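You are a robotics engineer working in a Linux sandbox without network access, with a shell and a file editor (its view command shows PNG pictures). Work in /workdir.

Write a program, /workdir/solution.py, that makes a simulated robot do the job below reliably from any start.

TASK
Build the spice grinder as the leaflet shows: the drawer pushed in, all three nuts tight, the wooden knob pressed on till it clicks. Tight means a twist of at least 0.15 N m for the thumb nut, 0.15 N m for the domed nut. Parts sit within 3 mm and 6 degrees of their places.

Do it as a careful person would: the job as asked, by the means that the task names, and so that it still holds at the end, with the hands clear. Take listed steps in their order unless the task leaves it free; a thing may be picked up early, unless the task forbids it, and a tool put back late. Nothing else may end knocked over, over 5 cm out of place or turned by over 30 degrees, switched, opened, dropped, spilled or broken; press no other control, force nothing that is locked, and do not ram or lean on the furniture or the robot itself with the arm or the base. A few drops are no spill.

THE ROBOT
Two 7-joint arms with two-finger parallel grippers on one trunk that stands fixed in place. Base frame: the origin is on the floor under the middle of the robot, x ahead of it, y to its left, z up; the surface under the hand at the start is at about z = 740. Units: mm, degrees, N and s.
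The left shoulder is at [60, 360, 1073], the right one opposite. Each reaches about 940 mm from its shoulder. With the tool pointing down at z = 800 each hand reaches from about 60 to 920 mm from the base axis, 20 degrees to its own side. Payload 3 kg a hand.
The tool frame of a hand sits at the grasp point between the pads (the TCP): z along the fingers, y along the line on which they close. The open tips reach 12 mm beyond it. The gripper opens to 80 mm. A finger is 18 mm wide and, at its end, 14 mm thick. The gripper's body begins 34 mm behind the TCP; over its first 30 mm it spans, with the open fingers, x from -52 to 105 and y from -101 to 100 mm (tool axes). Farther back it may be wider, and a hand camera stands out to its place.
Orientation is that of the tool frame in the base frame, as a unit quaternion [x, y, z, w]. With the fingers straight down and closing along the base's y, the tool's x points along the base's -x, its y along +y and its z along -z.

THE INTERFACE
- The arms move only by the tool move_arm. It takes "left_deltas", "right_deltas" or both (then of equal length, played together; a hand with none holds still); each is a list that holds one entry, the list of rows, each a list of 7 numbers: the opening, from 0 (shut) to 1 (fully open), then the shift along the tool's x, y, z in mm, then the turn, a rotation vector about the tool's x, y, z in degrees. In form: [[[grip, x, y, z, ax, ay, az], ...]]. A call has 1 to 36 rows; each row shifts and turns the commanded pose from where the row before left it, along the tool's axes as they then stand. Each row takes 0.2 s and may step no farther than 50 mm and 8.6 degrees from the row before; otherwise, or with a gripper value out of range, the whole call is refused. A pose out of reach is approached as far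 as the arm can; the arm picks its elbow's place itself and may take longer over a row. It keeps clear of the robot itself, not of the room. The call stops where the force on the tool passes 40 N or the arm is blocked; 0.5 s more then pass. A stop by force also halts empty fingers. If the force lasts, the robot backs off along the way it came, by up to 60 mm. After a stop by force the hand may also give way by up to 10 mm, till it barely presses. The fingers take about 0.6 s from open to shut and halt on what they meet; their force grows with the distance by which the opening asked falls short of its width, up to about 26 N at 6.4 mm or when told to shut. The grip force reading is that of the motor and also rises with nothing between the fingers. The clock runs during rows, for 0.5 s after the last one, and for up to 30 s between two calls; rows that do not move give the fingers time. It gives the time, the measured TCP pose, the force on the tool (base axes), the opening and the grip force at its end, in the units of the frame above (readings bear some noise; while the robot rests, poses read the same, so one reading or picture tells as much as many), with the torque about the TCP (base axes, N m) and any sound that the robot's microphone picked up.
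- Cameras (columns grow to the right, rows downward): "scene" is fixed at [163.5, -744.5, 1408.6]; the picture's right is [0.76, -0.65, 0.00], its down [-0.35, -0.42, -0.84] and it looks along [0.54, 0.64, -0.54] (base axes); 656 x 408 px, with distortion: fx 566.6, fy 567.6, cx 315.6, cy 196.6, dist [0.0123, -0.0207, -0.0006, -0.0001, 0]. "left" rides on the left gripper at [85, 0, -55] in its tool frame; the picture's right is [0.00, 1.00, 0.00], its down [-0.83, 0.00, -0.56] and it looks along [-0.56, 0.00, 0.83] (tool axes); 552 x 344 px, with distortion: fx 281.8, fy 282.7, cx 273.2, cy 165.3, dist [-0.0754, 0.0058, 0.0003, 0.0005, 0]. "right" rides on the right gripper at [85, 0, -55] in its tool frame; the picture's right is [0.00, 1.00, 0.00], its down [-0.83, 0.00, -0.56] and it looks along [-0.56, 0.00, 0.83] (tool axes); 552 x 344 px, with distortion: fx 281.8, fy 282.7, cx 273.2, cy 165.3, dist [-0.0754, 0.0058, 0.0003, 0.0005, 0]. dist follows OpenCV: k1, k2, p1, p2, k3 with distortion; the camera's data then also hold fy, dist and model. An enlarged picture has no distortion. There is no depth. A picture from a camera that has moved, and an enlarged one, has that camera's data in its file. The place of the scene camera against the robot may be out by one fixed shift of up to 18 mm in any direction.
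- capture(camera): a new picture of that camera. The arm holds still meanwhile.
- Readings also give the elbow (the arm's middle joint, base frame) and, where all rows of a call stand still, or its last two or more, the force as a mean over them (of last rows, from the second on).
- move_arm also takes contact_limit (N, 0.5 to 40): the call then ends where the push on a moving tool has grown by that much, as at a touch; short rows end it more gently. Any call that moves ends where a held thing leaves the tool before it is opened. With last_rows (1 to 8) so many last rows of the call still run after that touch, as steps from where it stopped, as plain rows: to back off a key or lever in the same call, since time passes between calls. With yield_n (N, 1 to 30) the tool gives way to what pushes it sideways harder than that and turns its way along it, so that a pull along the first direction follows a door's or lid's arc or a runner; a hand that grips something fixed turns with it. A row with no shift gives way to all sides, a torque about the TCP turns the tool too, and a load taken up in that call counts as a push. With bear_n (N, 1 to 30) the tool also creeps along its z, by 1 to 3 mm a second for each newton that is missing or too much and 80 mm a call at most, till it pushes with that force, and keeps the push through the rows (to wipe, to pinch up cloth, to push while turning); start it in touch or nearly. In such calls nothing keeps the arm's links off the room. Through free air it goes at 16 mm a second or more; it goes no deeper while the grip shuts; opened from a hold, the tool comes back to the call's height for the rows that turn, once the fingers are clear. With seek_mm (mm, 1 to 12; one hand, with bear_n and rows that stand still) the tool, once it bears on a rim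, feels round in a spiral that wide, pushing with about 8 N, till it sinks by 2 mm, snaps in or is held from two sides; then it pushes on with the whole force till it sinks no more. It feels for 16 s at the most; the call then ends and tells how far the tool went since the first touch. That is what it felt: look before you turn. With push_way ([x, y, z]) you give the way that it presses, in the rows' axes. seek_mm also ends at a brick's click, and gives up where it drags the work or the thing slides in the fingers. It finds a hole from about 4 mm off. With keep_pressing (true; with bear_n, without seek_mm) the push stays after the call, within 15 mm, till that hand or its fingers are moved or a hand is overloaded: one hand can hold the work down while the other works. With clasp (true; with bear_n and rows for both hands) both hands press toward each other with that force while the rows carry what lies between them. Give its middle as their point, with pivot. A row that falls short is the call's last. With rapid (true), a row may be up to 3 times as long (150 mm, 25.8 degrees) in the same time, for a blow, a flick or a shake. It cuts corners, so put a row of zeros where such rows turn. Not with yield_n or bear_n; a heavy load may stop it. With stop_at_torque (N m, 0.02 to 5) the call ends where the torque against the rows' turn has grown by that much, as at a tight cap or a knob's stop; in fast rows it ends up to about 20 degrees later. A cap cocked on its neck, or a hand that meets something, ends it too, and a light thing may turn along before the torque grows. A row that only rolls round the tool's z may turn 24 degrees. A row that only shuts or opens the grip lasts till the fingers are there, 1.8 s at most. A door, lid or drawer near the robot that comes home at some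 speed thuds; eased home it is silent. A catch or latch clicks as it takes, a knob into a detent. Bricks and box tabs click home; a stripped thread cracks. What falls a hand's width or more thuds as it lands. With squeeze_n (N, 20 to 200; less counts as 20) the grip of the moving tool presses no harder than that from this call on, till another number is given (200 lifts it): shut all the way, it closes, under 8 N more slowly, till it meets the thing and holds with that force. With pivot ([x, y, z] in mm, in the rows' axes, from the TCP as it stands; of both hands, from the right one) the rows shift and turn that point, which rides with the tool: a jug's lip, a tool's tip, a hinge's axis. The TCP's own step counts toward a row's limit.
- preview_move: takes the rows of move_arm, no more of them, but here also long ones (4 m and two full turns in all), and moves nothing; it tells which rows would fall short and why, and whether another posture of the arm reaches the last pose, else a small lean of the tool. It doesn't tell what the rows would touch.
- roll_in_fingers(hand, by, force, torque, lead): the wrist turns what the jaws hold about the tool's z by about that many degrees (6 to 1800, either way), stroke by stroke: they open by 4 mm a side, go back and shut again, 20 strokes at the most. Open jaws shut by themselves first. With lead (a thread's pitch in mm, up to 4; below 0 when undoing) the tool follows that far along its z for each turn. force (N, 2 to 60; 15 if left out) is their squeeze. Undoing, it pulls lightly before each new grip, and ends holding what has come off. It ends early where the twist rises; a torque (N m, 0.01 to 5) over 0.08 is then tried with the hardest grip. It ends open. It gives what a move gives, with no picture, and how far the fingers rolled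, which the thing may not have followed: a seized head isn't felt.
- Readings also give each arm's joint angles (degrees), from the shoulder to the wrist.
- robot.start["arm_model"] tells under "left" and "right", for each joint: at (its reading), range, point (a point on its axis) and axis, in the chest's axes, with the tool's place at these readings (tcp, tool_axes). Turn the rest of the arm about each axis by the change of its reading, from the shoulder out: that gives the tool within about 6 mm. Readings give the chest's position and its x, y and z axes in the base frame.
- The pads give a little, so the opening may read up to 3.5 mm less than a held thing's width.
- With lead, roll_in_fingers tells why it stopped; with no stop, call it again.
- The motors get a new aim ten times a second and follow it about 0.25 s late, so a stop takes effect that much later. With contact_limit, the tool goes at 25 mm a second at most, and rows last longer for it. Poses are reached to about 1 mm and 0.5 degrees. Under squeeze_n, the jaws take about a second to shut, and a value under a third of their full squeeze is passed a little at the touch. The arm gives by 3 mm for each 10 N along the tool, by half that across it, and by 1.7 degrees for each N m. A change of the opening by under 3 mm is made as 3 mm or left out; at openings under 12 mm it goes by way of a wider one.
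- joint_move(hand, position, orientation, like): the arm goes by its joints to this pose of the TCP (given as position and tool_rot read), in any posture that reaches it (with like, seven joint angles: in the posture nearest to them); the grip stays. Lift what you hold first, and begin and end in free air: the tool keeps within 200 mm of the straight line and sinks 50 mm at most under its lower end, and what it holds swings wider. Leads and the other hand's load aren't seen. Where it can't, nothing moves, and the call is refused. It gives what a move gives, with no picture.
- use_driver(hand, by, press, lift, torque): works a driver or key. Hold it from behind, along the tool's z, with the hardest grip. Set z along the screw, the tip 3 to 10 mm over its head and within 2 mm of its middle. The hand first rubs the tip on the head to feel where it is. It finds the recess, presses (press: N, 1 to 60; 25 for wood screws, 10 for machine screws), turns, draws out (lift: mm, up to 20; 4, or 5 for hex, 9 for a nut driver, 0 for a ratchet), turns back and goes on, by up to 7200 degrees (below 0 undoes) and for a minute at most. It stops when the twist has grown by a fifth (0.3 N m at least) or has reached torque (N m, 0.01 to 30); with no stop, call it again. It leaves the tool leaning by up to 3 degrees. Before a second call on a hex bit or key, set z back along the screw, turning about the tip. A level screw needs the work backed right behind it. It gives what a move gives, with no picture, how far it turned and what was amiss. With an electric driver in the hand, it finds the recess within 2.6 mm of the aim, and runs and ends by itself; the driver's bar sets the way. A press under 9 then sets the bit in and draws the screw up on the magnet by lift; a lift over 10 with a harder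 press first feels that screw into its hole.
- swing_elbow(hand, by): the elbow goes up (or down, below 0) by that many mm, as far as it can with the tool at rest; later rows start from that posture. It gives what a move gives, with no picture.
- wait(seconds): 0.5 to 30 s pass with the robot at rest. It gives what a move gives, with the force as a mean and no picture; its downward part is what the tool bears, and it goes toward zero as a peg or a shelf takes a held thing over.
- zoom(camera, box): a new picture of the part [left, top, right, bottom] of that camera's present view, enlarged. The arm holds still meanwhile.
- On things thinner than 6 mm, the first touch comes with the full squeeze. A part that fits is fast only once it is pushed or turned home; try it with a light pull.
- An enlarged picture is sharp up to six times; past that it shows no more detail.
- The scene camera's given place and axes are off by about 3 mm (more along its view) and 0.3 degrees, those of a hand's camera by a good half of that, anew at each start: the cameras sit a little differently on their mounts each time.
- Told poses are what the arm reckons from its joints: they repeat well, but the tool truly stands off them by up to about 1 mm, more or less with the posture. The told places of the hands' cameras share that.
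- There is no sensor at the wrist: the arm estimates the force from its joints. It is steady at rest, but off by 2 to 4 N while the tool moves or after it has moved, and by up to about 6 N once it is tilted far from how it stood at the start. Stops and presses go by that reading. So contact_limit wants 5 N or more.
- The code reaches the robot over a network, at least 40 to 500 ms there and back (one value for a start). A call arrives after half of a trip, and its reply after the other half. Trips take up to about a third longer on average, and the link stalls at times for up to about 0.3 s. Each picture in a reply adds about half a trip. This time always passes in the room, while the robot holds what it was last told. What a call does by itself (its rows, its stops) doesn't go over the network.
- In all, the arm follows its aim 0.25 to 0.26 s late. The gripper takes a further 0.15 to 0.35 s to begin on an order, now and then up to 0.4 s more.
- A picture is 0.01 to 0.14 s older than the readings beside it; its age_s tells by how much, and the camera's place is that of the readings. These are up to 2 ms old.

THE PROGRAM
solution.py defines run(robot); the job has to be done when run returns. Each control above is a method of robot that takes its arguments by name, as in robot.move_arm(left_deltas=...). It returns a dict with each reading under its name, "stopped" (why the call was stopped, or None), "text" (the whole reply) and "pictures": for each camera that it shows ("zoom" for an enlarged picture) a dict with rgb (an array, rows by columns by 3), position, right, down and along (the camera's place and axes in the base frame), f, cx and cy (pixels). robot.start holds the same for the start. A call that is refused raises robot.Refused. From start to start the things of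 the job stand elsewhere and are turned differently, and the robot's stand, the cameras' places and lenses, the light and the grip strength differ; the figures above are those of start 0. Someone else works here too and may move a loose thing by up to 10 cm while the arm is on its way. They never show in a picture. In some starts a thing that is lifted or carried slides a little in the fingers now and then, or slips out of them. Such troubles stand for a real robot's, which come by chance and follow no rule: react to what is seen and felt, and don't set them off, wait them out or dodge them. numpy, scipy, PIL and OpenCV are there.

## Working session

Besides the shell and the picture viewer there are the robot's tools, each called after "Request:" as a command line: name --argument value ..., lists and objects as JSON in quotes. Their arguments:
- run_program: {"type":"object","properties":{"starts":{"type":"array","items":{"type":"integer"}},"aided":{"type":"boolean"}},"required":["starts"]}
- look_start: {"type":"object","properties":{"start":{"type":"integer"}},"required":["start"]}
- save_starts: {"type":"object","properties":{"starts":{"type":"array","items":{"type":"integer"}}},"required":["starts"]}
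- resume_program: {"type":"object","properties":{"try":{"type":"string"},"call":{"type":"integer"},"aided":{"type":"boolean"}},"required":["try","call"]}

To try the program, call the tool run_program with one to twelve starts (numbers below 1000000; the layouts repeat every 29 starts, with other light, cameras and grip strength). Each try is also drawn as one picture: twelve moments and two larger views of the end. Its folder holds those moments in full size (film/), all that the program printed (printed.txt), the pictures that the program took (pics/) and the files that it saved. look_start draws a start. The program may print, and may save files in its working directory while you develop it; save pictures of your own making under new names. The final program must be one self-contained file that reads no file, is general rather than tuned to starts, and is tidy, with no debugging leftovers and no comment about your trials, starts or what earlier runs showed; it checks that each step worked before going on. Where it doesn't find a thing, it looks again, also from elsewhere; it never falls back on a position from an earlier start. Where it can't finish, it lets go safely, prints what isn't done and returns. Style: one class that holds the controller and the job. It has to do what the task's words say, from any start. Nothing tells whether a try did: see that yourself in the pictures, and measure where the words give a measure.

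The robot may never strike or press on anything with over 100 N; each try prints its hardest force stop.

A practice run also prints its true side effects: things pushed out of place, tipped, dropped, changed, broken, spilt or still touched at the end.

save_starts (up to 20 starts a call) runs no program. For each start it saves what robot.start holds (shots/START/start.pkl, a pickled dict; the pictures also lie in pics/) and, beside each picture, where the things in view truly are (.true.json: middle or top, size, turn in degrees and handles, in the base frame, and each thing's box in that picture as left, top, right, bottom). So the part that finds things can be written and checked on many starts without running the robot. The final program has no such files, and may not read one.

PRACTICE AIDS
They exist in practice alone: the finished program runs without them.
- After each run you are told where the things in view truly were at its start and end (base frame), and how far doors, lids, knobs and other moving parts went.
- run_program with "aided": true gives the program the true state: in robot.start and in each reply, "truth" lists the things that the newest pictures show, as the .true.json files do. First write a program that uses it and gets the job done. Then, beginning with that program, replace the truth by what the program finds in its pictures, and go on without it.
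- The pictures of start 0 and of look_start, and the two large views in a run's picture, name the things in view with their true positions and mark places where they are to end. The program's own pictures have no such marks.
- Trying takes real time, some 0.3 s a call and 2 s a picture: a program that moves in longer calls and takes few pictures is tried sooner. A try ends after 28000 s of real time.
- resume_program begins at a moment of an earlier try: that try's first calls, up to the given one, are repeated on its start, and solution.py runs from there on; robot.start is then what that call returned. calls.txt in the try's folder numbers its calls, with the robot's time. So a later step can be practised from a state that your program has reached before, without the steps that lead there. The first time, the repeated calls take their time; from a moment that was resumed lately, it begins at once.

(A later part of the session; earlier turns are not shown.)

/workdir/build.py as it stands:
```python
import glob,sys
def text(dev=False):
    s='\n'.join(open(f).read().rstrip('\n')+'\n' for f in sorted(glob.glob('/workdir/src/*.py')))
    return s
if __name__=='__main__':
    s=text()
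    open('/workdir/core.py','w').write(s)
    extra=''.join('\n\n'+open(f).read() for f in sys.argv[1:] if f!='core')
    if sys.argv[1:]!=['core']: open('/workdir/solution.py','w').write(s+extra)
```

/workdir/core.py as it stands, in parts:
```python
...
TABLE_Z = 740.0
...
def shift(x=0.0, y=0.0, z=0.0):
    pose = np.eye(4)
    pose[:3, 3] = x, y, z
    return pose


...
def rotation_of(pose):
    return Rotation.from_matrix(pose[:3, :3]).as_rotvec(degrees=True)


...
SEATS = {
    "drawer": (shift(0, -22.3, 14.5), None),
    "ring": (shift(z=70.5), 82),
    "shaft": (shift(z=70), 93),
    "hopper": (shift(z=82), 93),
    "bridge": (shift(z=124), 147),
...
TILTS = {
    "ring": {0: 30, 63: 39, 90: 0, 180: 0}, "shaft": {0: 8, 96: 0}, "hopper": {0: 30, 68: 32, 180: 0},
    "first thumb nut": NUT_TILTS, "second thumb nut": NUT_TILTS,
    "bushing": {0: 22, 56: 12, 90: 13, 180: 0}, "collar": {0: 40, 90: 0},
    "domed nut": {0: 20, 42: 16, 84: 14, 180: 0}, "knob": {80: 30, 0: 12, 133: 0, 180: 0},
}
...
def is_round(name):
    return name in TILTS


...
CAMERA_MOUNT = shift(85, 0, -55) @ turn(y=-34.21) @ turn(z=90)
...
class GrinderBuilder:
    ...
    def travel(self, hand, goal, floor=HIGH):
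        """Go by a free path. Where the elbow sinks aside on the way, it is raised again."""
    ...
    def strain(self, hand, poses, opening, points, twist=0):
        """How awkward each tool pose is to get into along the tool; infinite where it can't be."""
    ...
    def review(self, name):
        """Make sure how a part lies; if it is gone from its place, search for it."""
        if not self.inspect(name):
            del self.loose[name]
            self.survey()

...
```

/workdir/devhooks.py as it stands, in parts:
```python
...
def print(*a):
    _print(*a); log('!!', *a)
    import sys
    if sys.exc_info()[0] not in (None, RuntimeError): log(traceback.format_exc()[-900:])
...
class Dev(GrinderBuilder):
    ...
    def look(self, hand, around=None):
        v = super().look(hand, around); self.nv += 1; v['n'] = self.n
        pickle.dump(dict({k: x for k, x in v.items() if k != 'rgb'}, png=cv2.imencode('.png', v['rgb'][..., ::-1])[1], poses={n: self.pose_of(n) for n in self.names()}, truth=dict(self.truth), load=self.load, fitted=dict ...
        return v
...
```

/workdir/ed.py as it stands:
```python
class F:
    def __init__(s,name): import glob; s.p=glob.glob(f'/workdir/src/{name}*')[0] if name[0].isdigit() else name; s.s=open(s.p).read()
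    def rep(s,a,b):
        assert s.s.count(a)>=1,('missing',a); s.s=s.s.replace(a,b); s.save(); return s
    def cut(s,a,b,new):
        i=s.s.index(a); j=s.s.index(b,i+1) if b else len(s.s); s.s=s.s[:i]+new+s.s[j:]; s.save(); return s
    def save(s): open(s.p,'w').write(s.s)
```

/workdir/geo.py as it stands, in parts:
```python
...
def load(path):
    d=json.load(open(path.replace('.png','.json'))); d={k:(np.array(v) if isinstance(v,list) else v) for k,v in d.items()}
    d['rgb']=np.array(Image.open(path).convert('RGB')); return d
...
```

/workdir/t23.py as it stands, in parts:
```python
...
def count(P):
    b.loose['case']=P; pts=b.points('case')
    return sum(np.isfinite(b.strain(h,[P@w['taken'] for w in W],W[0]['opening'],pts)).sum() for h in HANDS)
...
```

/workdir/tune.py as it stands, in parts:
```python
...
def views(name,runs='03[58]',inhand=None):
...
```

```bash
cd /workdir && cat src/10_geometry.py src/20_parts.py
```

```text
"""Build the spice grinder of the leaflet with two arms and their hand cameras.

Every part is a few blocks and turned shapes. The same models serve to find a
part by its colours, to measure its pose by its edges, and to keep the hands
clear of it. Poses are 4 x 4 matrices; lengths are in mm, angles in degrees.
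"""

import contextlib
import functools
import itertools
import re

import cv2
import numpy as np
from numpy.linalg import inv, norm
from scipy import ndimage
from scipy.spatial import cKDTree
from scipy.spatial.transform import Rotation

TABLE_Z = 740.0
UP = np.array([0.0, 0.0, 1.0])
HANDS = ("left", "right")
ROUNDING = 0.28  # how far inside its corner a box's rounded edge shows


# ---------------------------------------------------------------- poses

def shift(x=0.0, y=0.0, z=0.0):
    pose = np.eye(4)
    pose[:3, 3] = x, y, z
    return pose


def turn(x=0.0, y=0.0, z=0.0):
    """The pose turned by a rotation vector."""
    pose = np.eye(4)
    pose[:3, :3] = Rotation.from_rotvec([x, y, z], degrees=True).as_matrix()
    return pose


def carry(pose, points):
    return np.asarray(points, float) @ pose[:3, :3].T + pose[:3, 3]


def rotation_of(pose):
    return Rotation.from_matrix(pose[:3, :3]).as_rotvec(degrees=True)


def yaw_of(pose):
    return np.degrees(np.arctan2(pose[1, 0] - pose[0, 1], pose[0, 0] + pose[1, 1]))


def tilt_of(pose):
    return np.degrees(np.arccos(np.clip(pose[2, 2], -1, 1)))


def wrap(angle):
    return (angle + 180.0) % 360.0 - 180.0


def on_table(x, y, yaw=0.0):
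    return shift(x, y, TABLE_Z) @ turn(z=yaw)


def levelled(pose):
    return shift(*pose[:3, 3]) @ turn(z=yaw_of(pose))


def raised(pose, height):
    return shift(z=height) @ pose


DOWN = turn(y=180)


# ---------------------------------------------------------------- solids

def block(colour, x, y, z, holes=(), frame=np.eye(4)):
    """A box; each extent is a (low, high) pair or a half width."""
    low, high = np.array([(-e, e) if np.isscalar(e) else e for e in (x, y, z)], float).T
    if colour:
        low, high = low + (ROUNDING, ROUNDING, 0), high - ROUNDING
    return dict(colour=colour, frame=frame, low=low, high=high, profile=None, holes=holes)


def turned(colour, profile, holes=(), frame=np.eye(4)):
    """A body of revolution about z, from (radius, height) pairs."""
    profile = np.array(profile, float)
    radius = profile[:, 0].max()
    solid = block(None, radius, radius, (profile[0, 1], profile[-1, 1]), holes, frame)
    return dict(solid, colour=colour, profile=profile)


def wire(lines):
    """Straight edges with no body between them."""
    lines = np.array(lines, float)
    return dict(block(None, 0, 0, 0), lines=lines)


def bore(radius, low, high, x=0.0):
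    return turned(None, [(radius, low), (radius, high)], frame=shift(x))


def inside(solid, points, depth):
    """Which points, given in the solid's own frame, lie deeper than depth in it."""
    within = np.all((points > solid["low"] + depth) & (points < solid["high"] - depth), axis=-1)
    if solid["profile"] is not None:
        radius, height = solid["profile"].T
        limit = np.interp(points[..., 2], height, radius) - depth
        within &= np.hypot(points[..., 0], points[..., 1]) < limit
    for hole in solid["holes"]:
        within &= ~inside(hole, carry(inv(hole["frame"]), points), -depth)
    return within


def placed(solids, pose):
    return [dict(solid, frame=pose @ solid["frame"]) for solid in solids]


def hidden(points, eye, solids):
    """Which points cannot be seen from the eye."""
    blocked = np.zeros(len(points), bool)
    for solid in solids:
        back = inv(solid["frame"])
        start = carry(back, points)
        ray = carry(back, eye) - start + 1e-9
        first, second = (solid["low"] - start) / ray, (solid["high"] - start) / ray
        enter = np.maximum(np.minimum(first, second).max(axis=1), 0)
        leave = np.minimum(np.maximum(first, second).min(axis=1), 1)
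        hit = np.flatnonzero((leave > enter) & ~blocked)
        along = enter[hit, None] + (leave - enter)[hit, None] * np.linspace(0.01, 0.99, 36)
        samples = start[hit, None] + along[..., None] * ray[hit, None]
        blocked[hit] = inside(solid, samples, 0.15).any(axis=1)
    return blocked


def line_points(start, end, spacing):
    count = max(1, round(norm(end - start) / spacing))
    points = start + np.outer((np.arange(count) + 0.5) / count, end - start)
    return points, np.tile((end - start) / norm(end - start), (count, 1))


def circle_points(radius, height, spacing):
    angle = np.linspace(0, 2 * np.pi, max(8, round(2 * np.pi * radius / spacing)), endpoint=False)
    cos, sin = np.cos(angle), np.sin(angle)
    return np.c_[radius * cos, radius * sin, height + 0 * cos], np.c_[-sin, cos, 0 * cos]


def solid_edges(solid, eye, spacing):
    """Lines that may show from the eye, as (points, tangents, is a sharp corner)."""
    lines = []
    if "lines" in solid:
        lines = [(*line_points(a, b, spacing), True) for a, b in solid["lines"]]
    elif solid["profile"] is None:
        corners = np.array(list(itertools.product(*zip(solid["low"], solid["high"]))))
        for a, b in itertools.combinations(corners, 2):
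            if np.count_nonzero(a != b) == 1:
                lines.append((*line_points(a, b, spacing), True))
    else:
        profile = solid["profile"]
        steps = np.diff(profile, axis=0)
        slopes = np.degrees(np.r_[0, np.arctan2(steps[:, 1], steps[:, 0]), np.pi])
        for (radius, height), bend in zip(profile, np.abs(np.diff(slopes))):
            lines.append((*circle_points(radius, height, spacing), bend > 40))
        ex, ey, ez = carry(inv(solid["frame"]), eye)
        for (r, z), (dr, dz) in zip(profile, steps):
            cosine = (r + dr / dz * (ez - z)) / np.hypot(ex, ey) if dz else 2.0
            for side in (-1, 1) if abs(cosine) < 1 else ():
                angle = np.arctan2(ey, ex) + side * np.arccos(cosine)
                out = np.array([np.cos(angle), np.sin(angle), 0.0])
                ends = r * out + z * UP, (r + dr) * out + (z + dz) * UP
                lines.append((*line_points(*ends, spacing), True))
    frame = solid["frame"]
    lines = [(carry(frame, p), t @ frame[:3, :3].T, sharp) for p, t, sharp in lines]
    for hole in placed(solid["holes"], frame):
        lines += solid_edges(hole, eye, spacing)
    return lines


def surface_points(solid, spacing):
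    """Points all over a solid, in the frame that it is placed in."""
    if solid["profile"] is None:
        axes = [np.linspace(a, b, int((b - a) / spacing) + 2)
                for a, b in zip(solid["low"], solid["high"])]
        points = np.stack(np.meshgrid(*axes), axis=-1).reshape(-1, 3)
        points = points[np.any((points == solid["low"]) | (points == solid["high"]), axis=1)]
    else:
        outline = np.vstack([[0, solid["low"][2]], solid["profile"], [0, solid["high"][2]]])
        rings = [np.linspace(a, b, int(norm(b - a) / spacing) + 1, endpoint=False)
                 for a, b in zip(outline, outline[1:])]
        points = np.vstack([circle_points(r, z, spacing)[0] for r, z in np.vstack(rings)])
    points = np.vstack([points] + [surface_points(hole, spacing) for hole in solid["holes"]])
    nudges = np.array(list(itertools.product((-0.4, 0.4), repeat=3)))
    return carry(solid["frame"], points[inside(solid, points + nudges[:, None], 0.0).any(axis=0)])


def distance_to(solid, points):
    """Distance of points, in the solid's own frame, to the box or cylinder round it."""
    x, y, z = np.maximum(solid["low"] - points, points - solid["high"]).T
    if solid["profile"] is not None:
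        x, y = np.hypot(*points.T[:2]) - solid["high"][0], z
        z = np.full_like(y, -np.inf)
    outside = np.sqrt(sum(np.maximum(gap, 0) ** 2 for gap in (x, y, z)))
    return outside + np.minimum(np.maximum(x, np.maximum(y, z)), 0)


def corners_of(solids):
    return np.vstack([carry(s["frame"], list(itertools.product(*zip(s["low"], s["high"]))))
                      for s in solids])

# ---------------------------------------------------------------- the parts

THROW = 89.0  # from the shaft to the pin of the crank
POST = [(3, 82), (3, 131), (2.85, 131), (2.85, 146), (2.0, 147)]
THUMB_NUT = [turned("brass", [(6.75, 0), (6.75, 4.4), (11.8, 4.4), (11.8, 14)], [bore(3.2, 0, 14)])]

SOLIDS = {
    "case": [
        block("black", 74, 66, (2, 14)),
        block("dark wood", 62, 58, (14, 72),
              [block(None, 42.3, (-58, 46), (14, 56.5)), bore(21.3, 70, 72)]),
        block("dark wood", 72, 62, (72, 82), [bore(21.3, 72, 82)]),
        turned("steel", POST, frame=shift(60)),
        turned("steel", POST, frame=shift(-60)),
    ],
    "drawer": [
        block("pale wood", 41.5, (-36, 62), (0, 38), [block(None, 36, (-36, 57), (4, 38))]),
        block("dark wood", 45, (-44, -36), (0, 45)),
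        turned("brass", [(4, 44), (4, 53), (8.7, 53), (8.7, 60), (6, 63.5)],
               frame=shift(z=22) @ turn(x=90)),
    ],
    "ring": [
        turned("black", [(19.5, 0), (20, 0.5), (20, 11), (25.25, 11), (26, 11.75), (26, 21.5)],
               [turned(None, [(13.25, 0), (13.25, 11.25), (17.7, 21.5)])]),
    ],
    "shaft": [
        turned("steel", [(12.5, 0), (12.5, 11.5), (5.88, 31.5), (5.88, 80), (4.8, 80), (4.8, 88),
                         (2.85, 89), (2.85, 102), (2.0, 103)]),
    ],
    "hopper": [
        turned("copper", [(30.75, 0), (30.75, 10.75), (48, 42.5)],
               [turned(None, [(26, 0), (26, 11.5), (44.25, 42.5)])]),
    ],
    "bridge": [
        block("black", 70, 14, (0, 8), [bore(9.5, 0, 8), bore(3.5, 0, 8, 60), bore(3.5, 0, 8, -60)]),
    ],
    "first thumb nut": THUMB_NUT,
    "second thumb nut": THUMB_NUT,
    "bushing": [
        turned("grey", [(8.5, 0), (9, 0.5), (9, 6), (13, 6), (13, 14.5), (12.5, 15)],
               [turned(None, [(6.2, 0), (6.2, 14.5), (6.7, 15)])]),
    ],
    "collar": [
        turned("grey", [(19.9, 0), (19.9, 8.2), (19.4, 9)], [turned(None, [(6.2, 0), (6.2, 8), (7.2, 9)])]),
    ],
    "crank": [
        block("red", 12, 11.1, (0, 8.8), [block(None, 4.45, 4.45, (0, 8.8))]),
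        block("red", (11.5, 99.2), 8, (0, 8.25)),
        turned("steel", [(4, 8.25), (4, 23.7), (3, 24.7)], frame=shift(THROW)),
    ],
    "domed nut": [
        turned("black", [(8, 0), (8, 4.5), (13, 4.5), (13, 14), (10.3, 17.3), (4, 18.8)], [bore(3.2, 0, 14)]),
    ],
    "knob": [turned("pale wood", [(11, 0), (11, 15.8), (15, 22.5), (15, 30.8), (9.1, 37)])],
    "rest": [
        block("pale wood", (31, 42), 52, (0, 10)),
        block("pale wood", (-42, -31), 52, (0, 10)),
        block("pale wood", 31, 7, (0, 4)),
    ],
    "leaflet": [block("paper", 210, (0, 2), (0, 305), frame=shift(y=-96) @ turn(x=-30))],
}


def finger_solids(gap):
    fingers = []
    for frame in (shift(y=gap / 2), turn(z=180) @ shift(y=gap / 2)):
        fingers += [block(None, 9, (0, 14), (-9, 12), frame=frame),
                    block(None, 10, (0, 20), (-18, -9), frame=frame),
                    block(None, 11, (0, 27), (-34, -18), frame=frame)]
    return fingers


PALM = [
    block(None, 19, 101, (-55, -34)),
    block(None, 30, 101, (-103, -55)),
    block(None, (-52, -26), 20, (-83, -47)),
    block(None, (70, 110), 15, (-88, -49)),
    block(None, (30, 72), 10, (-105, -62)),
    block(None, 22, (0, 95), (-150, -103)),
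    turned(None, [(50, -270), (50, -103)]),
]

# The outline of an open finger's pad, as the hand's camera sees it.
PAD_OUTLINE = np.array([
    [(8.2, 54.0, 10.5), (8.2, 39.9, 10.0)], [(8.2, 49.8, 9.7), (8.2, 49.9, -4.3)],
    [(8.2, 55.0, 9.8), (8.2, 55.1, -4.4)], [(7.2, 48.9, -4.9), (-8.8, 48.9, -4.8)],
    [(-9.8, 48.8, -4.8), (-9.8, 41.2, -4.6)], [(-9.8, 40.7, -3.7), (-9.8, 40.7, 1.6)]])
OPEN_PADS = [wire(np.vstack([PAD_OUTLINE, PAD_OUTLINE * (1, -1, 1)]))]
```

```bash
cd /workdir && cat src/25_holds.py src/40_search.py
```

```text
# In the case's frame: where each part belongs, and the height at which its underside
# first meets what it goes on.
SEATS = {
    "drawer": (shift(0, -22.3, 14.5), None),
    "ring": (shift(z=70.5), 82),
    "shaft": (shift(z=70), 93),
    "hopper": (shift(z=82), 93),
    "bridge": (shift(z=124), 147),
    "first thumb nut": (shift(60, 0, 132), 147),
    "second thumb nut": (shift(-60, 0, 132), 147),
    "bushing": (shift(z=126), 173),
    "collar": (shift(z=141), 173),
    "crank": (shift(z=150), 173),
    "domed nut": (shift(z=160), 173),
    "knob": (shift(THROW, 0, 158), 174),
}
# How far some parts stay above their seats until they are screwed or pressed home.
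PROUD = {"bridge": 3, "first thumb nut": 6, "second thumb nut": 6, "domed nut": 6, "knob": 3}
# The parts that go on another part than the case, and the point on it to aim for.
GUIDES = {
    "bushing": ("shaft", (0, 0, 90)), "collar": ("shaft", (0, 0, 90)),
    "crank": ("shaft", (0, 0, 90)), "domed nut": ("shaft", (0, 0, 100)),
    "knob": ("crank", (THROW, 0, 24.7)),
}

# Round parts: the height of the grasp point on the axis, the width there, and the
# height of the middle of the band that is gripped.
ROUND_HOLDS = {
    "ring": (25.5, 51.5, 16.5), "shaft": (75, 11, 55), "first thumb nut": (15, 23, 9.4),
    "second thumb nut": (15, 23, 9.4), "bushing": (20, 25.5, 10.5), "collar": (14, 39, 4.5),
    "domed nut": (15, 24.5, 9.2), "knob": (29, 29, 26.5),
}
# The tilts at which round parts come to rest on the table, the usual one first, each with
# how much further over a part may be let go and still settle there.
NUT_TILTS = {0: 22, 48: 14, 90: 15, 180: 0}
TILTS = {
    "ring": {0: 30, 63: 39, 90: 0, 180: 0}, "shaft": {0: 8, 96: 0}, "hopper": {0: 30, 68: 32, 180: 0},
    "first thumb nut": NUT_TILTS, "second thumb nut": NUT_TILTS,
    "bushing": {0: 22, 56: 12, 90: 13, 180: 0}, "collar": {0: 40, 90: 0},
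    "domed nut": {0: 20, 42: 16, 84: 14, 180: 0}, "knob": {80: 30, 0: 12, 133: 0, 180: 0},
}
# Parts that line up with jaws which come rolled to one side: the greatest roll, the depth
# along the fingers that it turns about, and by how much each degree lifts and widens the hold.
ROLLS = {
    "case": (24, 0, -0.4, 0.17), "drawer": (12, 4, 0, 0),
    "bridge": (12, 12, -0.03, 0), "crank": (6, 12, 0.4, 0),
}


def is_tipped(pose):
    return tilt_of(pose) > 30


def is_round(name):
    return name in TILTS


def basic_holds(name):
    """Grasps in a part's frame, as (tool pose, width, whether it serves for fitting)."""
    around, both_ways = range(0, 360, 15), (0, 180)
    if name in ROUND_HOLDS:
        height, width, _ = ROUND_HOLDS[name]
        return [(shift(z=height) @ turn(z=a) @ DOWN, width, True) for a in around]
    if name == "hopper":
        return [(turn(z=a) @ shift(0, 42.8, 36.5) @ turn(x=-30.5) @ turn(z=b) @ DOWN, 3.6, True)
                for a in around for b in both_ways]
    if name == "case":
        return [(shift(0, y, 83.3) @ turn(z=a) @ DOWN, 42.8, True)
                for y in (-40.7, 40.7) for a in both_ways]
    if name == "drawer":
        sides = [(shift(x, y, 36) @ turn(z=a) @ DOWN, 5, (y, a) == (-22, 90))
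                 for x in (-38.8, 38.8) for y in (-22, 40) for a in (90, -90)]
        ends = [(shift(0, y, z) @ turn(z=a) @ DOWN, width, False)
                for y, z, width in ((-40, 46, 8), (59.5, 36, 5)) for a in both_ways]
        return sides + ends
    if name == "bridge":
        return [(shift(x, 0, 14.3) @ turn(z=a) @ DOWN, 27.5, abs(x) == 29)
                for x in (-29, 29, 0) for a in both_ways]
    arm = [(shift(x, 0, 13.7) @ turn(z=a) @ DOWN, 15.5 if x else 22, x == 0)
           for x in (0, 24, 46, 68) for a in both_ways]
    return arm + [(shift(THROW, 0, 25) @ turn(z=a) @ DOWN, 8.4, False) for a in around[::2]]


def holds(name, pose, purpose):
    """The ways to take a part as it lies, in order to "fit", "move" or merely "fetch" it."""
    tipped, ways = is_tipped(pose), []
    if tipped and is_round(name) and purpose != "fit":
        spin = np.degrees(np.arctan2(-pose[2, 1], -pose[2, 0]))
        across = holds_across(name, round(tilt_of(pose)), round(pose[2, 3], 1), purpose == "move")
        ways += [dict(way, taken=turn(z=spin) @ way["taken"]) for way in across]
    if purpose != "fetch" and not (tipped and (purpose == "fit" or name in ROUND_HOLDS)):
        lie = turn(z=-yaw_of(pose)) @ shift(*-pose[:2, 3]) @ pose if tilt_of(pose) > 3 else on_table(0, 0)
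        ways += holds_as_it_lies(name, tuple(lie.round(4).flat), purpose == "fit")
    return ways


def fits_round(name, grasp, opening):
    """Whether an open hand has room for a part."""
    return min(clearances(PALM, [grasp], cloud(name)) - 3,
               clearances(finger_solids(opening), [grasp], cloud(name))) > 0


@functools.cache
def holds_as_it_lies(name, lie, for_fitting):
    """The basic holds, and ones that lean away from them to reach farther."""
    pose, tips = np.reshape(lie, (4, 4)), finger_solids(0)
    tipped = is_tipped(pose)
    pitches = (0,) if for_fitting else range(-50, 51, 10)
    limit, pivot, lift, widening = (0, 0, 0, 0) if for_fitting or is_round(name) else ROLLS[name]
    found = []
    for (basic, width, fits), pitch, roll in itertools.product(
            basic_holds(name), pitches, range(-limit, limit + 1, 6)):
        grasp, width = basic @ turn(y=pitch), width + widening * abs(roll)
        opening = min(80, width + (9 if name == "case" else 17))
        if for_fitting and not fits or tipped and (pose @ grasp)[2, 2] > -0.6:
            continue
        upright, leaning = lowest(tips, [pose @ basic, pose @ grasp])
        grasp = inv(pose) @ raised(pose @ grasp, max(0, (1.8 if tipped else upright) - leaning))
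        taken = raised(grasp, lift * abs(roll)) @ shift(z=pivot) @ turn(x=roll) @ shift(z=-pivot)
        if fits_round(name, taken, opening):
            found.append(dict(grasp=grasp, taken=taken, width=width, opening=opening,
                              least=max(width - 4, width / 2),
                              cost=abs(pitch) / 5 + abs(roll) + 4 * (not fits)))
    return found


@functools.cache
def holds_across(name, tilt, height, square):
    """Holds on a round part that is tipped about its y.

    Square ones span a diameter, and can stand the part up by leaning the other way. In any
    other the part may shift as the jaws shut, so those serve only to bring it nearer.
    """
    pose, found = shift(z=height) @ turn(y=tilt), []
    band = shift(*carry(pose, (0, 0, ROUND_HOLDS[name][2] if name in ROUND_HOLDS else 1)))
    headings = (0, 180) if square else range(0, 360, 30)
    for heading, lean in itertools.product(headings, range(-50, 51, 10)):
        tool = band @ turn(z=heading) @ DOWN @ turn(y=lean) @ shift(z=-4)
        grasp = inv(pose) @ raised(tool, max(0, 1.8 - lowest(finger_solids(0), [tool])[0]))
        x, y, z = carry(inv(grasp), cloud(name)).T
        span = y[(np.abs(x) < 9) & (z < 12)]
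        grasp, width = grasp @ shift(y=(span.min() + span.max()) / 2), round(np.ptp(span)) - 0.5
        if width < 66 and fits_round(name, grasp, min(80, width + 17)):
            found += [dict(grasp=grasp, taken=turn(z=spin) @ grasp, width=width, opening=min(80, width + 17),
                           least=width - 4 if square else 6, cost=abs(lean) / 5)
                      for spin in (range(0, 360, 30) if tilt > 173 and square else (0,))]
    return found


def better_tilts(name, pose):
    """Tilts at which to let go of a part, so that it settles more nearly upright than it lies."""
    return {rest + share * leeway for rest, leeway in TILTS[name].items() for share in (0, 0.5, 1)
            if rest < tilt_of(pose) - 20}


def settled(name, pose):
    """How a part that is let go in a pose, tipped about its y, comes to lie."""
    if not is_round(name) or tilt_of(pose) < 1:
        return pose
    rest = max(tilt for tilt in TILTS[name] if tilt < tilt_of(pose) + 8)
    lie = pose @ turn(y=rest - tilt_of(pose))
    return raised(lie, TABLE_Z - carry(lie, cloud(name))[:, 2].min() if rest else TABLE_Z - lie[2, 3])


def resting(name, tilt):
    """The pose of a round part that lies with its middle over the origin, tipped by tilt."""
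    x, _, z = carry(turn(y=tilt), cloud(name)).T
    return shift(-(x.min() + x.max()) / 2, 0, -z.min()) @ turn(y=tilt) if tilt else np.eye(4)


def grounded(name, pose):
    """A measured pose made level, and set on the table, where it nearly is so."""
    pose = levelled(pose) if tilt_of(pose) < 3 else pose
    bottom = carry(pose, cloud(name))[:, 2].min() if tilt_of(pose) > 1 else pose[2, 3]
    return raised(pose, TABLE_Z - bottom) if bottom < TABLE_Z + 3.5 else pose


def lies(name):
    """The ways in which a thing may lie at the origin, the usual first, each with its turns."""
    if name == "leaflet":
        return [(np.eye(4), range(-114, -65, 3))]
    if is_round(name):
        step = 8 if name == "shaft" else 20
        return [(resting(name, tilt), range(0, 360 if tilt % 180 else 1, step)) for tilt in TILTS[name]]
    heights = (10, 0) if name == "bridge" else (0,)
    return [(shift(z=z), range(0, 180 if name in ("bridge", "rest") else 360, 8)) for z in heights]


@functools.cache
def cloud(name):
    """Points all over a part, to keep clear of."""
    spacing = {"leaflet": 10, "case": 6, "drawer": 5}.get(name, 3.5)
    return np.vstack([surface_points(solid, spacing) for solid in SOLIDS[name]])


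# ---------------------------------------------------------------- finding by colour

# Mean and spread of log brightness, log red/green and log blue/green, against the table's.
COLOURS = {
    "table": ((-0.15, 0.0, 0.0), (0.7, 0.055, 0.06)),
    "black": ((-1.7, 0.11, 0.14), (0.4, 0.09, 0.1)),
    "grey": ((-0.1, 0.15, 0.1), (0.45, 0.07, 0.07)),
    "brass": ((-0.6, 0.37, -0.8), (0.6, 0.13, 0.25)),
    "copper": ((-0.9, 0.8, -0.48), (0.7, 0.2, 0.2)),
    "dark wood": ((-1.0, 0.45, -0.08), (0.5, 0.08, 0.09)),
    "pale wood": ((-0.5, 0.33, -0.21), (0.6, 0.07, 0.08)),
    "red": ((-1.1, 1.1, 0.05), (0.6, 0.25, 0.14)),
}
CELL = 2.5
GRID = np.stack(np.meshgrid(np.arange(280, 1200, CELL), np.arange(-680, 680, CELL),
                            indexing="ij"), axis=-1)


def table_colour(views):
    pixels = np.vstack([view["rgb"][::4, ::4].reshape(-1, 3) for view in views]).astype(float)
    green = (pixels[:, 1] > pixels[:, 0]) & (pixels[:, 1] > pixels[:, 2] * 1.04)
    return np.median(pixels[green] if green.any() else pixels, axis=0)


def colour_maps(view):
    """How likely each pixel is to show each material."""
    if "maps" not in view:
        smooth = cv2.GaussianBlur(view["rgb"].astype(np.float32), (0, 0), 0.8)
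        red, green, blue = np.moveaxis(np.log((smooth + 8) / (view["table"] + 8)), -1, 0)
        features = np.stack([green, red - green, blue - green], axis=-1)
        odds = {name: np.exp(-0.5 * (((features - mean) / spread) ** 2).sum(axis=-1))
                for name, (mean, spread) in COLOURS.items()}
        total = sum(odds.values()) + 0.01
        maps = {name: value / total for name, value in odds.items()}
        maps["paper"] = 1 - maps["table"]
        # Polished steel is grey, or mirrors the table and shows only by standing out from it.
        ground = cv2.medianBlur(view["rgb"][..., 1].copy(), 2 * round(view["fx"] / 18) + 1)
        contrast = np.abs(np.log((smooth[..., 1] + 8) / (ground + 8.0)))
        maps["steel"] = np.clip(contrast / 0.16, 0, 1) * maps["table"] + maps["grey"]
        view["maps"] = {name: value.astype(np.float32) for name, value in maps.items()}
    return view["maps"]


def unexplained(view, solids):
    """The pixels of a view that neither the solids nor the hands cover."""
    mask = np.ones(view["rgb"].shape[:2], np.float32)
    for solid in solids + view["hands"]:
        points = surface_points(solid, 4 + np.max(solid["high"] - solid["low"]) / 12)
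        points = points[carry(inv(view["camera"]), points)[:, 2] > 20]
        if len(points) > 2:
            pixels = np.clip(project(view, points)[0], -5000, 5000).astype(np.int32)
            hull = cv2.convexHull(pixels)
            cv2.fillConvexPoly(mask, hull, 0)
            cv2.polylines(mask, [hull], True, 0, 4)
    return mask


def layer_maker(views, known):
    """Gives layer(colour, *heights): from -1 to 1, whether the views show that colour there."""
    masks = [unexplained(view, known) for view in views]
    coarse = cv2.resize(GRID, None, fx=0.25, fy=0.25)

    @functools.cache
    def layer(colour, *heights):
        total, weight = 0.0, 0.3
        for view, mask in zip(views, masks):
            share, seen = 0.0, 1.0
            for height in heights:
                plane = np.dstack([coarse, np.full(coarse.shape[:2], TABLE_Z + height)])
                pixels = cv2.resize(project(view, plane)[0].astype(np.float32), GRID.shape[1::-1])
                share = np.maximum(share, sample(colour_maps(view)[colour], pixels))
                seen = seen * cv2.remap(mask, pixels, None, cv2.INTER_LINEAR)
            total, weight = total + seen * (2 * share - 1), weight + seen
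        return total / weight

    return layer


def wall_distance(views):
    """The x at which the table ends ahead of the robot."""
    table = cv2.blur(layer_maker(views, [])("table", 0), (5, 5)) > 0.3
    ends = np.where(table, GRID[..., 0], 0).max(axis=0)
    return np.percentile(ends[(GRID[0, :, 1] > 50) & (GRID[0, :, 1] < 450)], 60)


def colour_probes(solids):
    """Points, in groups of one colour and height, that show of solids from above."""
    groups = {}
    for solid in solids:
        if solid["colour"] == "steel":
            along = np.linspace(solid["low"][2], solid["high"][2], 21 if len(solids) == 1 else 0)
            points = carry(solid["frame"], np.outer(along, UP))
        else:
            points = surface_points(solid, CELL) - 0.8 * UP
            points = points[inside(solid, carry(inv(solid["frame"]), points), 0.3)] + 0.8 * UP
            points = points[~hidden(points, 1e4 * UP, solids) & (points[:, 2] < 100)]
        step = max(4, round(np.ptp(points[:, 2]) / 8)) if len(points) else 1
        for point in points:
            groups.setdefault((solid["colour"], round(point[2] / step) * step), []).append(point)
    return groups


def template_score(layer, groups, outline, yaw):
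    """For every grid cell, how well the probes fit there with bare table round them."""
    half = int(norm(outline[:, :2], axis=1).max() / CELL) + 7

    def cells(points):
        return np.rint(carry(turn(z=yaw), points)[:, :2] / CELL).astype(np.int32) + half

    score, count = 0.0, sum(map(len, groups.values()))
    for (colour, height), points in groups.items():
        kernel = np.zeros((2 * half + 1,) * 2, np.float32)
        np.add.at(kernel, tuple(cells(points).T), 1 / count)
        score = score + cv2.filter2D(layer(colour, height), -1, kernel)
    outside = np.ones((2 * half + 1,) * 2, np.uint8)
    cv2.fillConvexPoly(outside, cv2.convexHull(cells(outline)[:, ::-1].copy()), 0)
    away = cv2.distanceTransform(outside, cv2.DIST_L2, 3)
    border = ((away > 0.5) & (away < 4)).astype(np.float32)
    top = max(height for _, height in groups)
    return (score + cv2.filter2D(layer("table", 0, top), -1, border / border.sum())) / 2


def candidates(layer, solids, lie, yaws, allowed, count):
    """The likeliest poses of a part that lies in a given way, each with its score."""
    groups = colour_probes(placed(solids, lie))
    outline = np.vstack([surface_points(solid, 5) for solid in placed(solids, lie)])
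    outline = outline[outline[:, 2] < 100]
    scores = np.array([template_score(layer, groups, outline, yaw) for yaw in yaws])
    scores[:, ~allowed] = -1
    found = []
    for _ in range(count):
        k, i, j = np.unravel_index(np.argmax(scores), scores.shape)
        found.append((scores[k, i, j], on_table(*GRID[i, j], yaws[k]) @ lie))
        similar = np.abs(wrap(np.array(yaws) - yaws[k])) < 35
        scores[similar, max(i - 6, 0):i + 7, max(j - 6, 0):j + 7] = -1
    return found


def colour_votes(views, colour, points, solids):
    """How likely each sighting of the points is to be of that colour."""
    votes = [np.zeros(0)]
    for view in views:
        pixels, seen = project(view, points)
        seen[seen] = ~hidden(points[seen], view["camera"][:3, 3], solids + view["hands"])
        if seen.any():
            votes.append(sample(colour_maps(view)[colour], pixels[seen][None])[0])
    return np.concatenate(votes)


def colour_share(solids, pose, views, others):
    """The share of a part's visible surface that has the colour it should have."""
    solids, votes = placed(solids, pose), []
    spacing = 1 + max(np.max(s["high"] - s["low"]) for s in solids) / 20
    for solid in solids:
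        if solid["colour"] != "steel" or len(solids) == 1:
            points = surface_points(solid, spacing)
            votes.append(colour_votes(views, solid["colour"], points, solids + others))
    votes = np.concatenate(votes)
    return votes.sum() / (len(votes) + 5)


def main_colour(solids):
    return max(solids, key=lambda solid: np.prod(solid["high"] - solid["low"]))["colour"]
```

```bash
cd /workdir && python -c "import dv" && cat > lint.py <<'EOF'
import ast,re,collections
s=open('core.py').read(); t=ast.parse(s)
names=collections.Counter(re.findall(r'[A-Za-z_]\w*',s))
for n in ast.walk(t):
    if isinstance(n,ast.FunctionDef) and names[n.name]<2: print('unused',n.name)
    if isinstance(n,ast.FunctionDef):
        st={x.id for x in ast.walk(n) if isinstance(x,ast.Name) and isinstance(x.ctx,ast.Store)}|{a.arg for a in n.args.args}
        ld={x.id for x in ast.walk(n) if isinstance(x,ast.Name) and isinstance(x.ctx,ast.Load)}
        if st-ld-{'_','self'}: print(n.name,'unused local',st-ld-{'_','self'})
for n in t.body:
    if isinstance(n,ast.Assign) and names[n.targets[0].id]<2: print('unused',n.targets[0].id)
for k in ('told','hand'): print(k,s.count(f'"{k}"]'))
for i,l in enumerate(s.split('\n'),1):
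    if len(l)>110: print(i,len(l),l.strip()[:60])
print(len(s.split('\n')),'lines')
EOF
python lint.py
```

```text
unused __init__
told 0
hand 13
1250 115 costs = self.strain(hand, [pose @ w["taken"] for w in alike]
1382 111 views.append(self.look(hand, middle + (points - middle) * (1
1826 115 slack = 17 * np.isin(owners, list(SEATS))[:, None] if self.f
2367 111 if self.wanted in self.loose and self.wanted in TILTS and se
2397 lines
```

```bash
cd /workdir && cat > t54.py <<'EOF'
from dv import *
for d in sorted(glob.glob('runs/066*'))[:12]:
    st=pickle.load(open(sorted(glob.glob(d+'/state*.pkl'))[2],'rb'))
    for f in sorted(glob.glob(d+'/v*.pkl'))[:2]:
        v=pickle.load(open(f,'rb')); a=inv(CAMERA_MOUNT)@v['told']; b=inv(CAMERA_MOUNT)@st['camera_fix'][v['hand']]
        print(d[9:],v['hand'][0],'told',a[:3,3].round(1),rotation_of(a).round(2),'fix',b[:3,3].round(1),rotation_of(b).round(2),round(v['fx']))
EOF
python t54.py
```

```text
start102 l told [ 1.  -0.1  0.3] [-0.11  0.07 -0.03] fix [1.1 1.3 1.8] [-0. -0. -0.] 282
start102 r told [ 0.4  0.5 -0.5] [ 0.06 -0.02  0.03] fix [-0.5  1.3 -2.2] [-0. -0. -0.] 282
start76 l told [0.3 0.2 0.8] [-0.01  0.04 -0.14] fix [ 0.3 -1.2 -2.7] [0. 0. 0.] 282
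start76 r told [-0.4  0.8 -0.8] [ 0.09  0.06 -0.12] fix [-0.3 -1.1  0.6] [0. 0. 0.] 282
start77 l told [-0.3  0.4 -0.2] [-0.02 -0.03 -0.02] fix [1.4 0.9 4.1] [0. 0. 0.] 282
start77 r told [-0.4  0.2 -0.4] [-0.   -0.05 -0.02] fix [ 0.9 -1.7 -0.1] [0. 0. 0.] 282
start87 l told [-0.2  0.2  0.2] [ 0.    0.1  -0.07] fix [-0.6 -1.  -1.7] [-0.  0.  0.] 282
start87 r told [-0.6  0.7 -0.6] [ 0.04  0.11 -0.04] fix [-0.9 -1.1  0.7] [-0.  0.  0.] 282
start88 l told [0.8 0.1 0.5] [0.01 0.03 0.01] fix [ 0.5 -1.7 -4.8] [0. 0. 0.] 282
start88 r told [0.2 1.7 0.1] [-0.02  0.15  0.  ] fix [ 0.6 -0.5 -1.4] [ 0. -0. -0.] 282
start89 l told [0.7 0.1 0.6] [ 0.08  0.07 -0.04] fix [ 1.1 -0.8 -0.1] [ 0. -0. -0.] 282
start89 r told [-0.1  0.8 -0.4] [0.08 0.11 0.02] fix [ 1.1 -0.5 -0.3] [0. 0. 0.] 282
start91 l told [-0.4  0.4  0.2] [ 0.02 -0.02 -0.02] fix [-0.7 -0.  -2.4] [ 0. -0. -0.] 282
start91 r told [-0.7 -0.  -0.2] [-0.07  0.08  0.06] fix [-1.4  2.   1.8] [-0. -0. -0.] 282
start92 l told [ 0.3 -0.6  0.4] [ 0.   -0.06 -0.05] fix [-0.7 -0.8  0.3] [ 0. -0. -0.] 282
start92 r told [ 0.   0.5 -0.3] [ 0.   -0.07  0.01] fix [ 0.4 -1.2 -1.1] [ 0. -0. -0.] 282
start94 l told [ 0.1 -0.5  0.3] [-0.03  0.02 -0.11] fix [ 0.9 -0.6 -0.3] [ 0. -0. -0.] 282
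start94 r told [ 0.2  0.1 -0.8] [ 0.01  0.17 -0.08] fix [0.4 0.3 1.2] [ 0. -0.  0.] 282
start96 l told [-0.4 -0.4  0.5] [ 0.01  0.05 -0.08] fix [ 0.9 -1.1  3.8] [0. 0. 0.] 282
start96 r told [-0.3 -0.1 -0.7] [ 0.    0.16 -0.04] fix [-0.1 -0.3  4.4] [0. 0. 0.] 282
start98 l told [-0.2 -0.6  0.1] [-0.07  0.08 -0.02] fix [ 1.3  1.3 -1.6] [-0. -0.  0.] 282
start98 r told [-0.4 -0.4 -1.1] [-0.04  0.19  0.  ] fix [0.4 0.2 1. ] [ 0. -0. -0.] 282
start99 l told [ 1.3 -0.3  0.4] [-0.05 -0.05  0.03] fix [0.4 0.4 4.3] [0. 0. 0.] 282
start99 r told [ 0.5  0.2 -1. ] [-0.01  0.05 -0.04] fix [ 0.5 -0.8 -1. ] [0. 0. 0.] 282
```

```bash
cd /workdir && cat > /tmp/e.py <<'EOF'
from ed import F
f=F('60')
f.rep('''        camera = shift(*picture["position"])
        axes = np.transpose([picture["right"], picture["down"], picture["along"]])
        camera[:3, :3] = Rotation.from_matrix(axes).as_matrix()
        tool = self.tool(hand)
        return dict(rgb=np.ascontiguousarray(picture["rgb"], np.uint8), told=inv(tool) @ camera,
''','''        tool = self.tool(hand)
        return dict(rgb=np.ascontiguousarray(picture["rgb"], np.uint8),
''').rep('''                    costs = self.strain(hand, [pose @ w["taken"] for w in alike], opening, points) if alike else ()
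''','''                    tools = [pose @ way["taken"] for way in alike]
                    costs = self.strain(hand, tools, opening, points) if tools else ()
''').rep('''        for pose in (poses[0], poses[-1]):
            self.travel(hand, pose)
            views.append(self.look(hand, middle + (points - middle) * (1 + 40 / np.ptp(points, axis=0).max())))
''','''        around = middle + (points - middle) * (1 + 40 / np.ptp(points, axis=0).max())
        for pose in (poses[0], poses[-1]):
            self.travel(hand, pose)
            views.append(self.look(hand, around))
''')
f=F('70')
f.rep('''            slack = 17 * np.isin(owners, list(SEATS))[:, None] if self.fitted else 7 * (case is self.loose["case"])
''','''            slack = 7 * (case is self.loose["case"])
            if self.fitted:
                slack = 17 * np.isin(owners, list(SEATS))[:, None]
''').rep('''        if self.wanted in self.loose and self.wanted in TILTS and self.loose[self.wanted][2, 3] < TABLE_Z + 60:
            self.review(self.wanted)
''','''        name = self.wanted
        if name in self.loose and is_round(name) and self.loose[name][2, 3] < TABLE_Z + 60:
            self.review(name)
''')
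EOF
python /tmp/e.py; python -c "import dv"; python lint.py; OMP_NUM_THREADS=1 python dry.py 3 4; python build.py devhooks.py; rm -rf src_v7; cp -r src src_v7
```

```text
unused __init__
told 0
hand 13
2399 lines
3 OK 14s 352 case:r>[700, -20]@-150 ring:l[0, 10]>[640, 160] second nut:r[0, -10]>[480, 80] knob:r[0, 50]>[580, -300]
4 OK 10s 333 drawer:l>[481, 359]@-135 case:l[0, -20]>[680, 60]@-90 knob:r[0, 50]>[460, -200]
```

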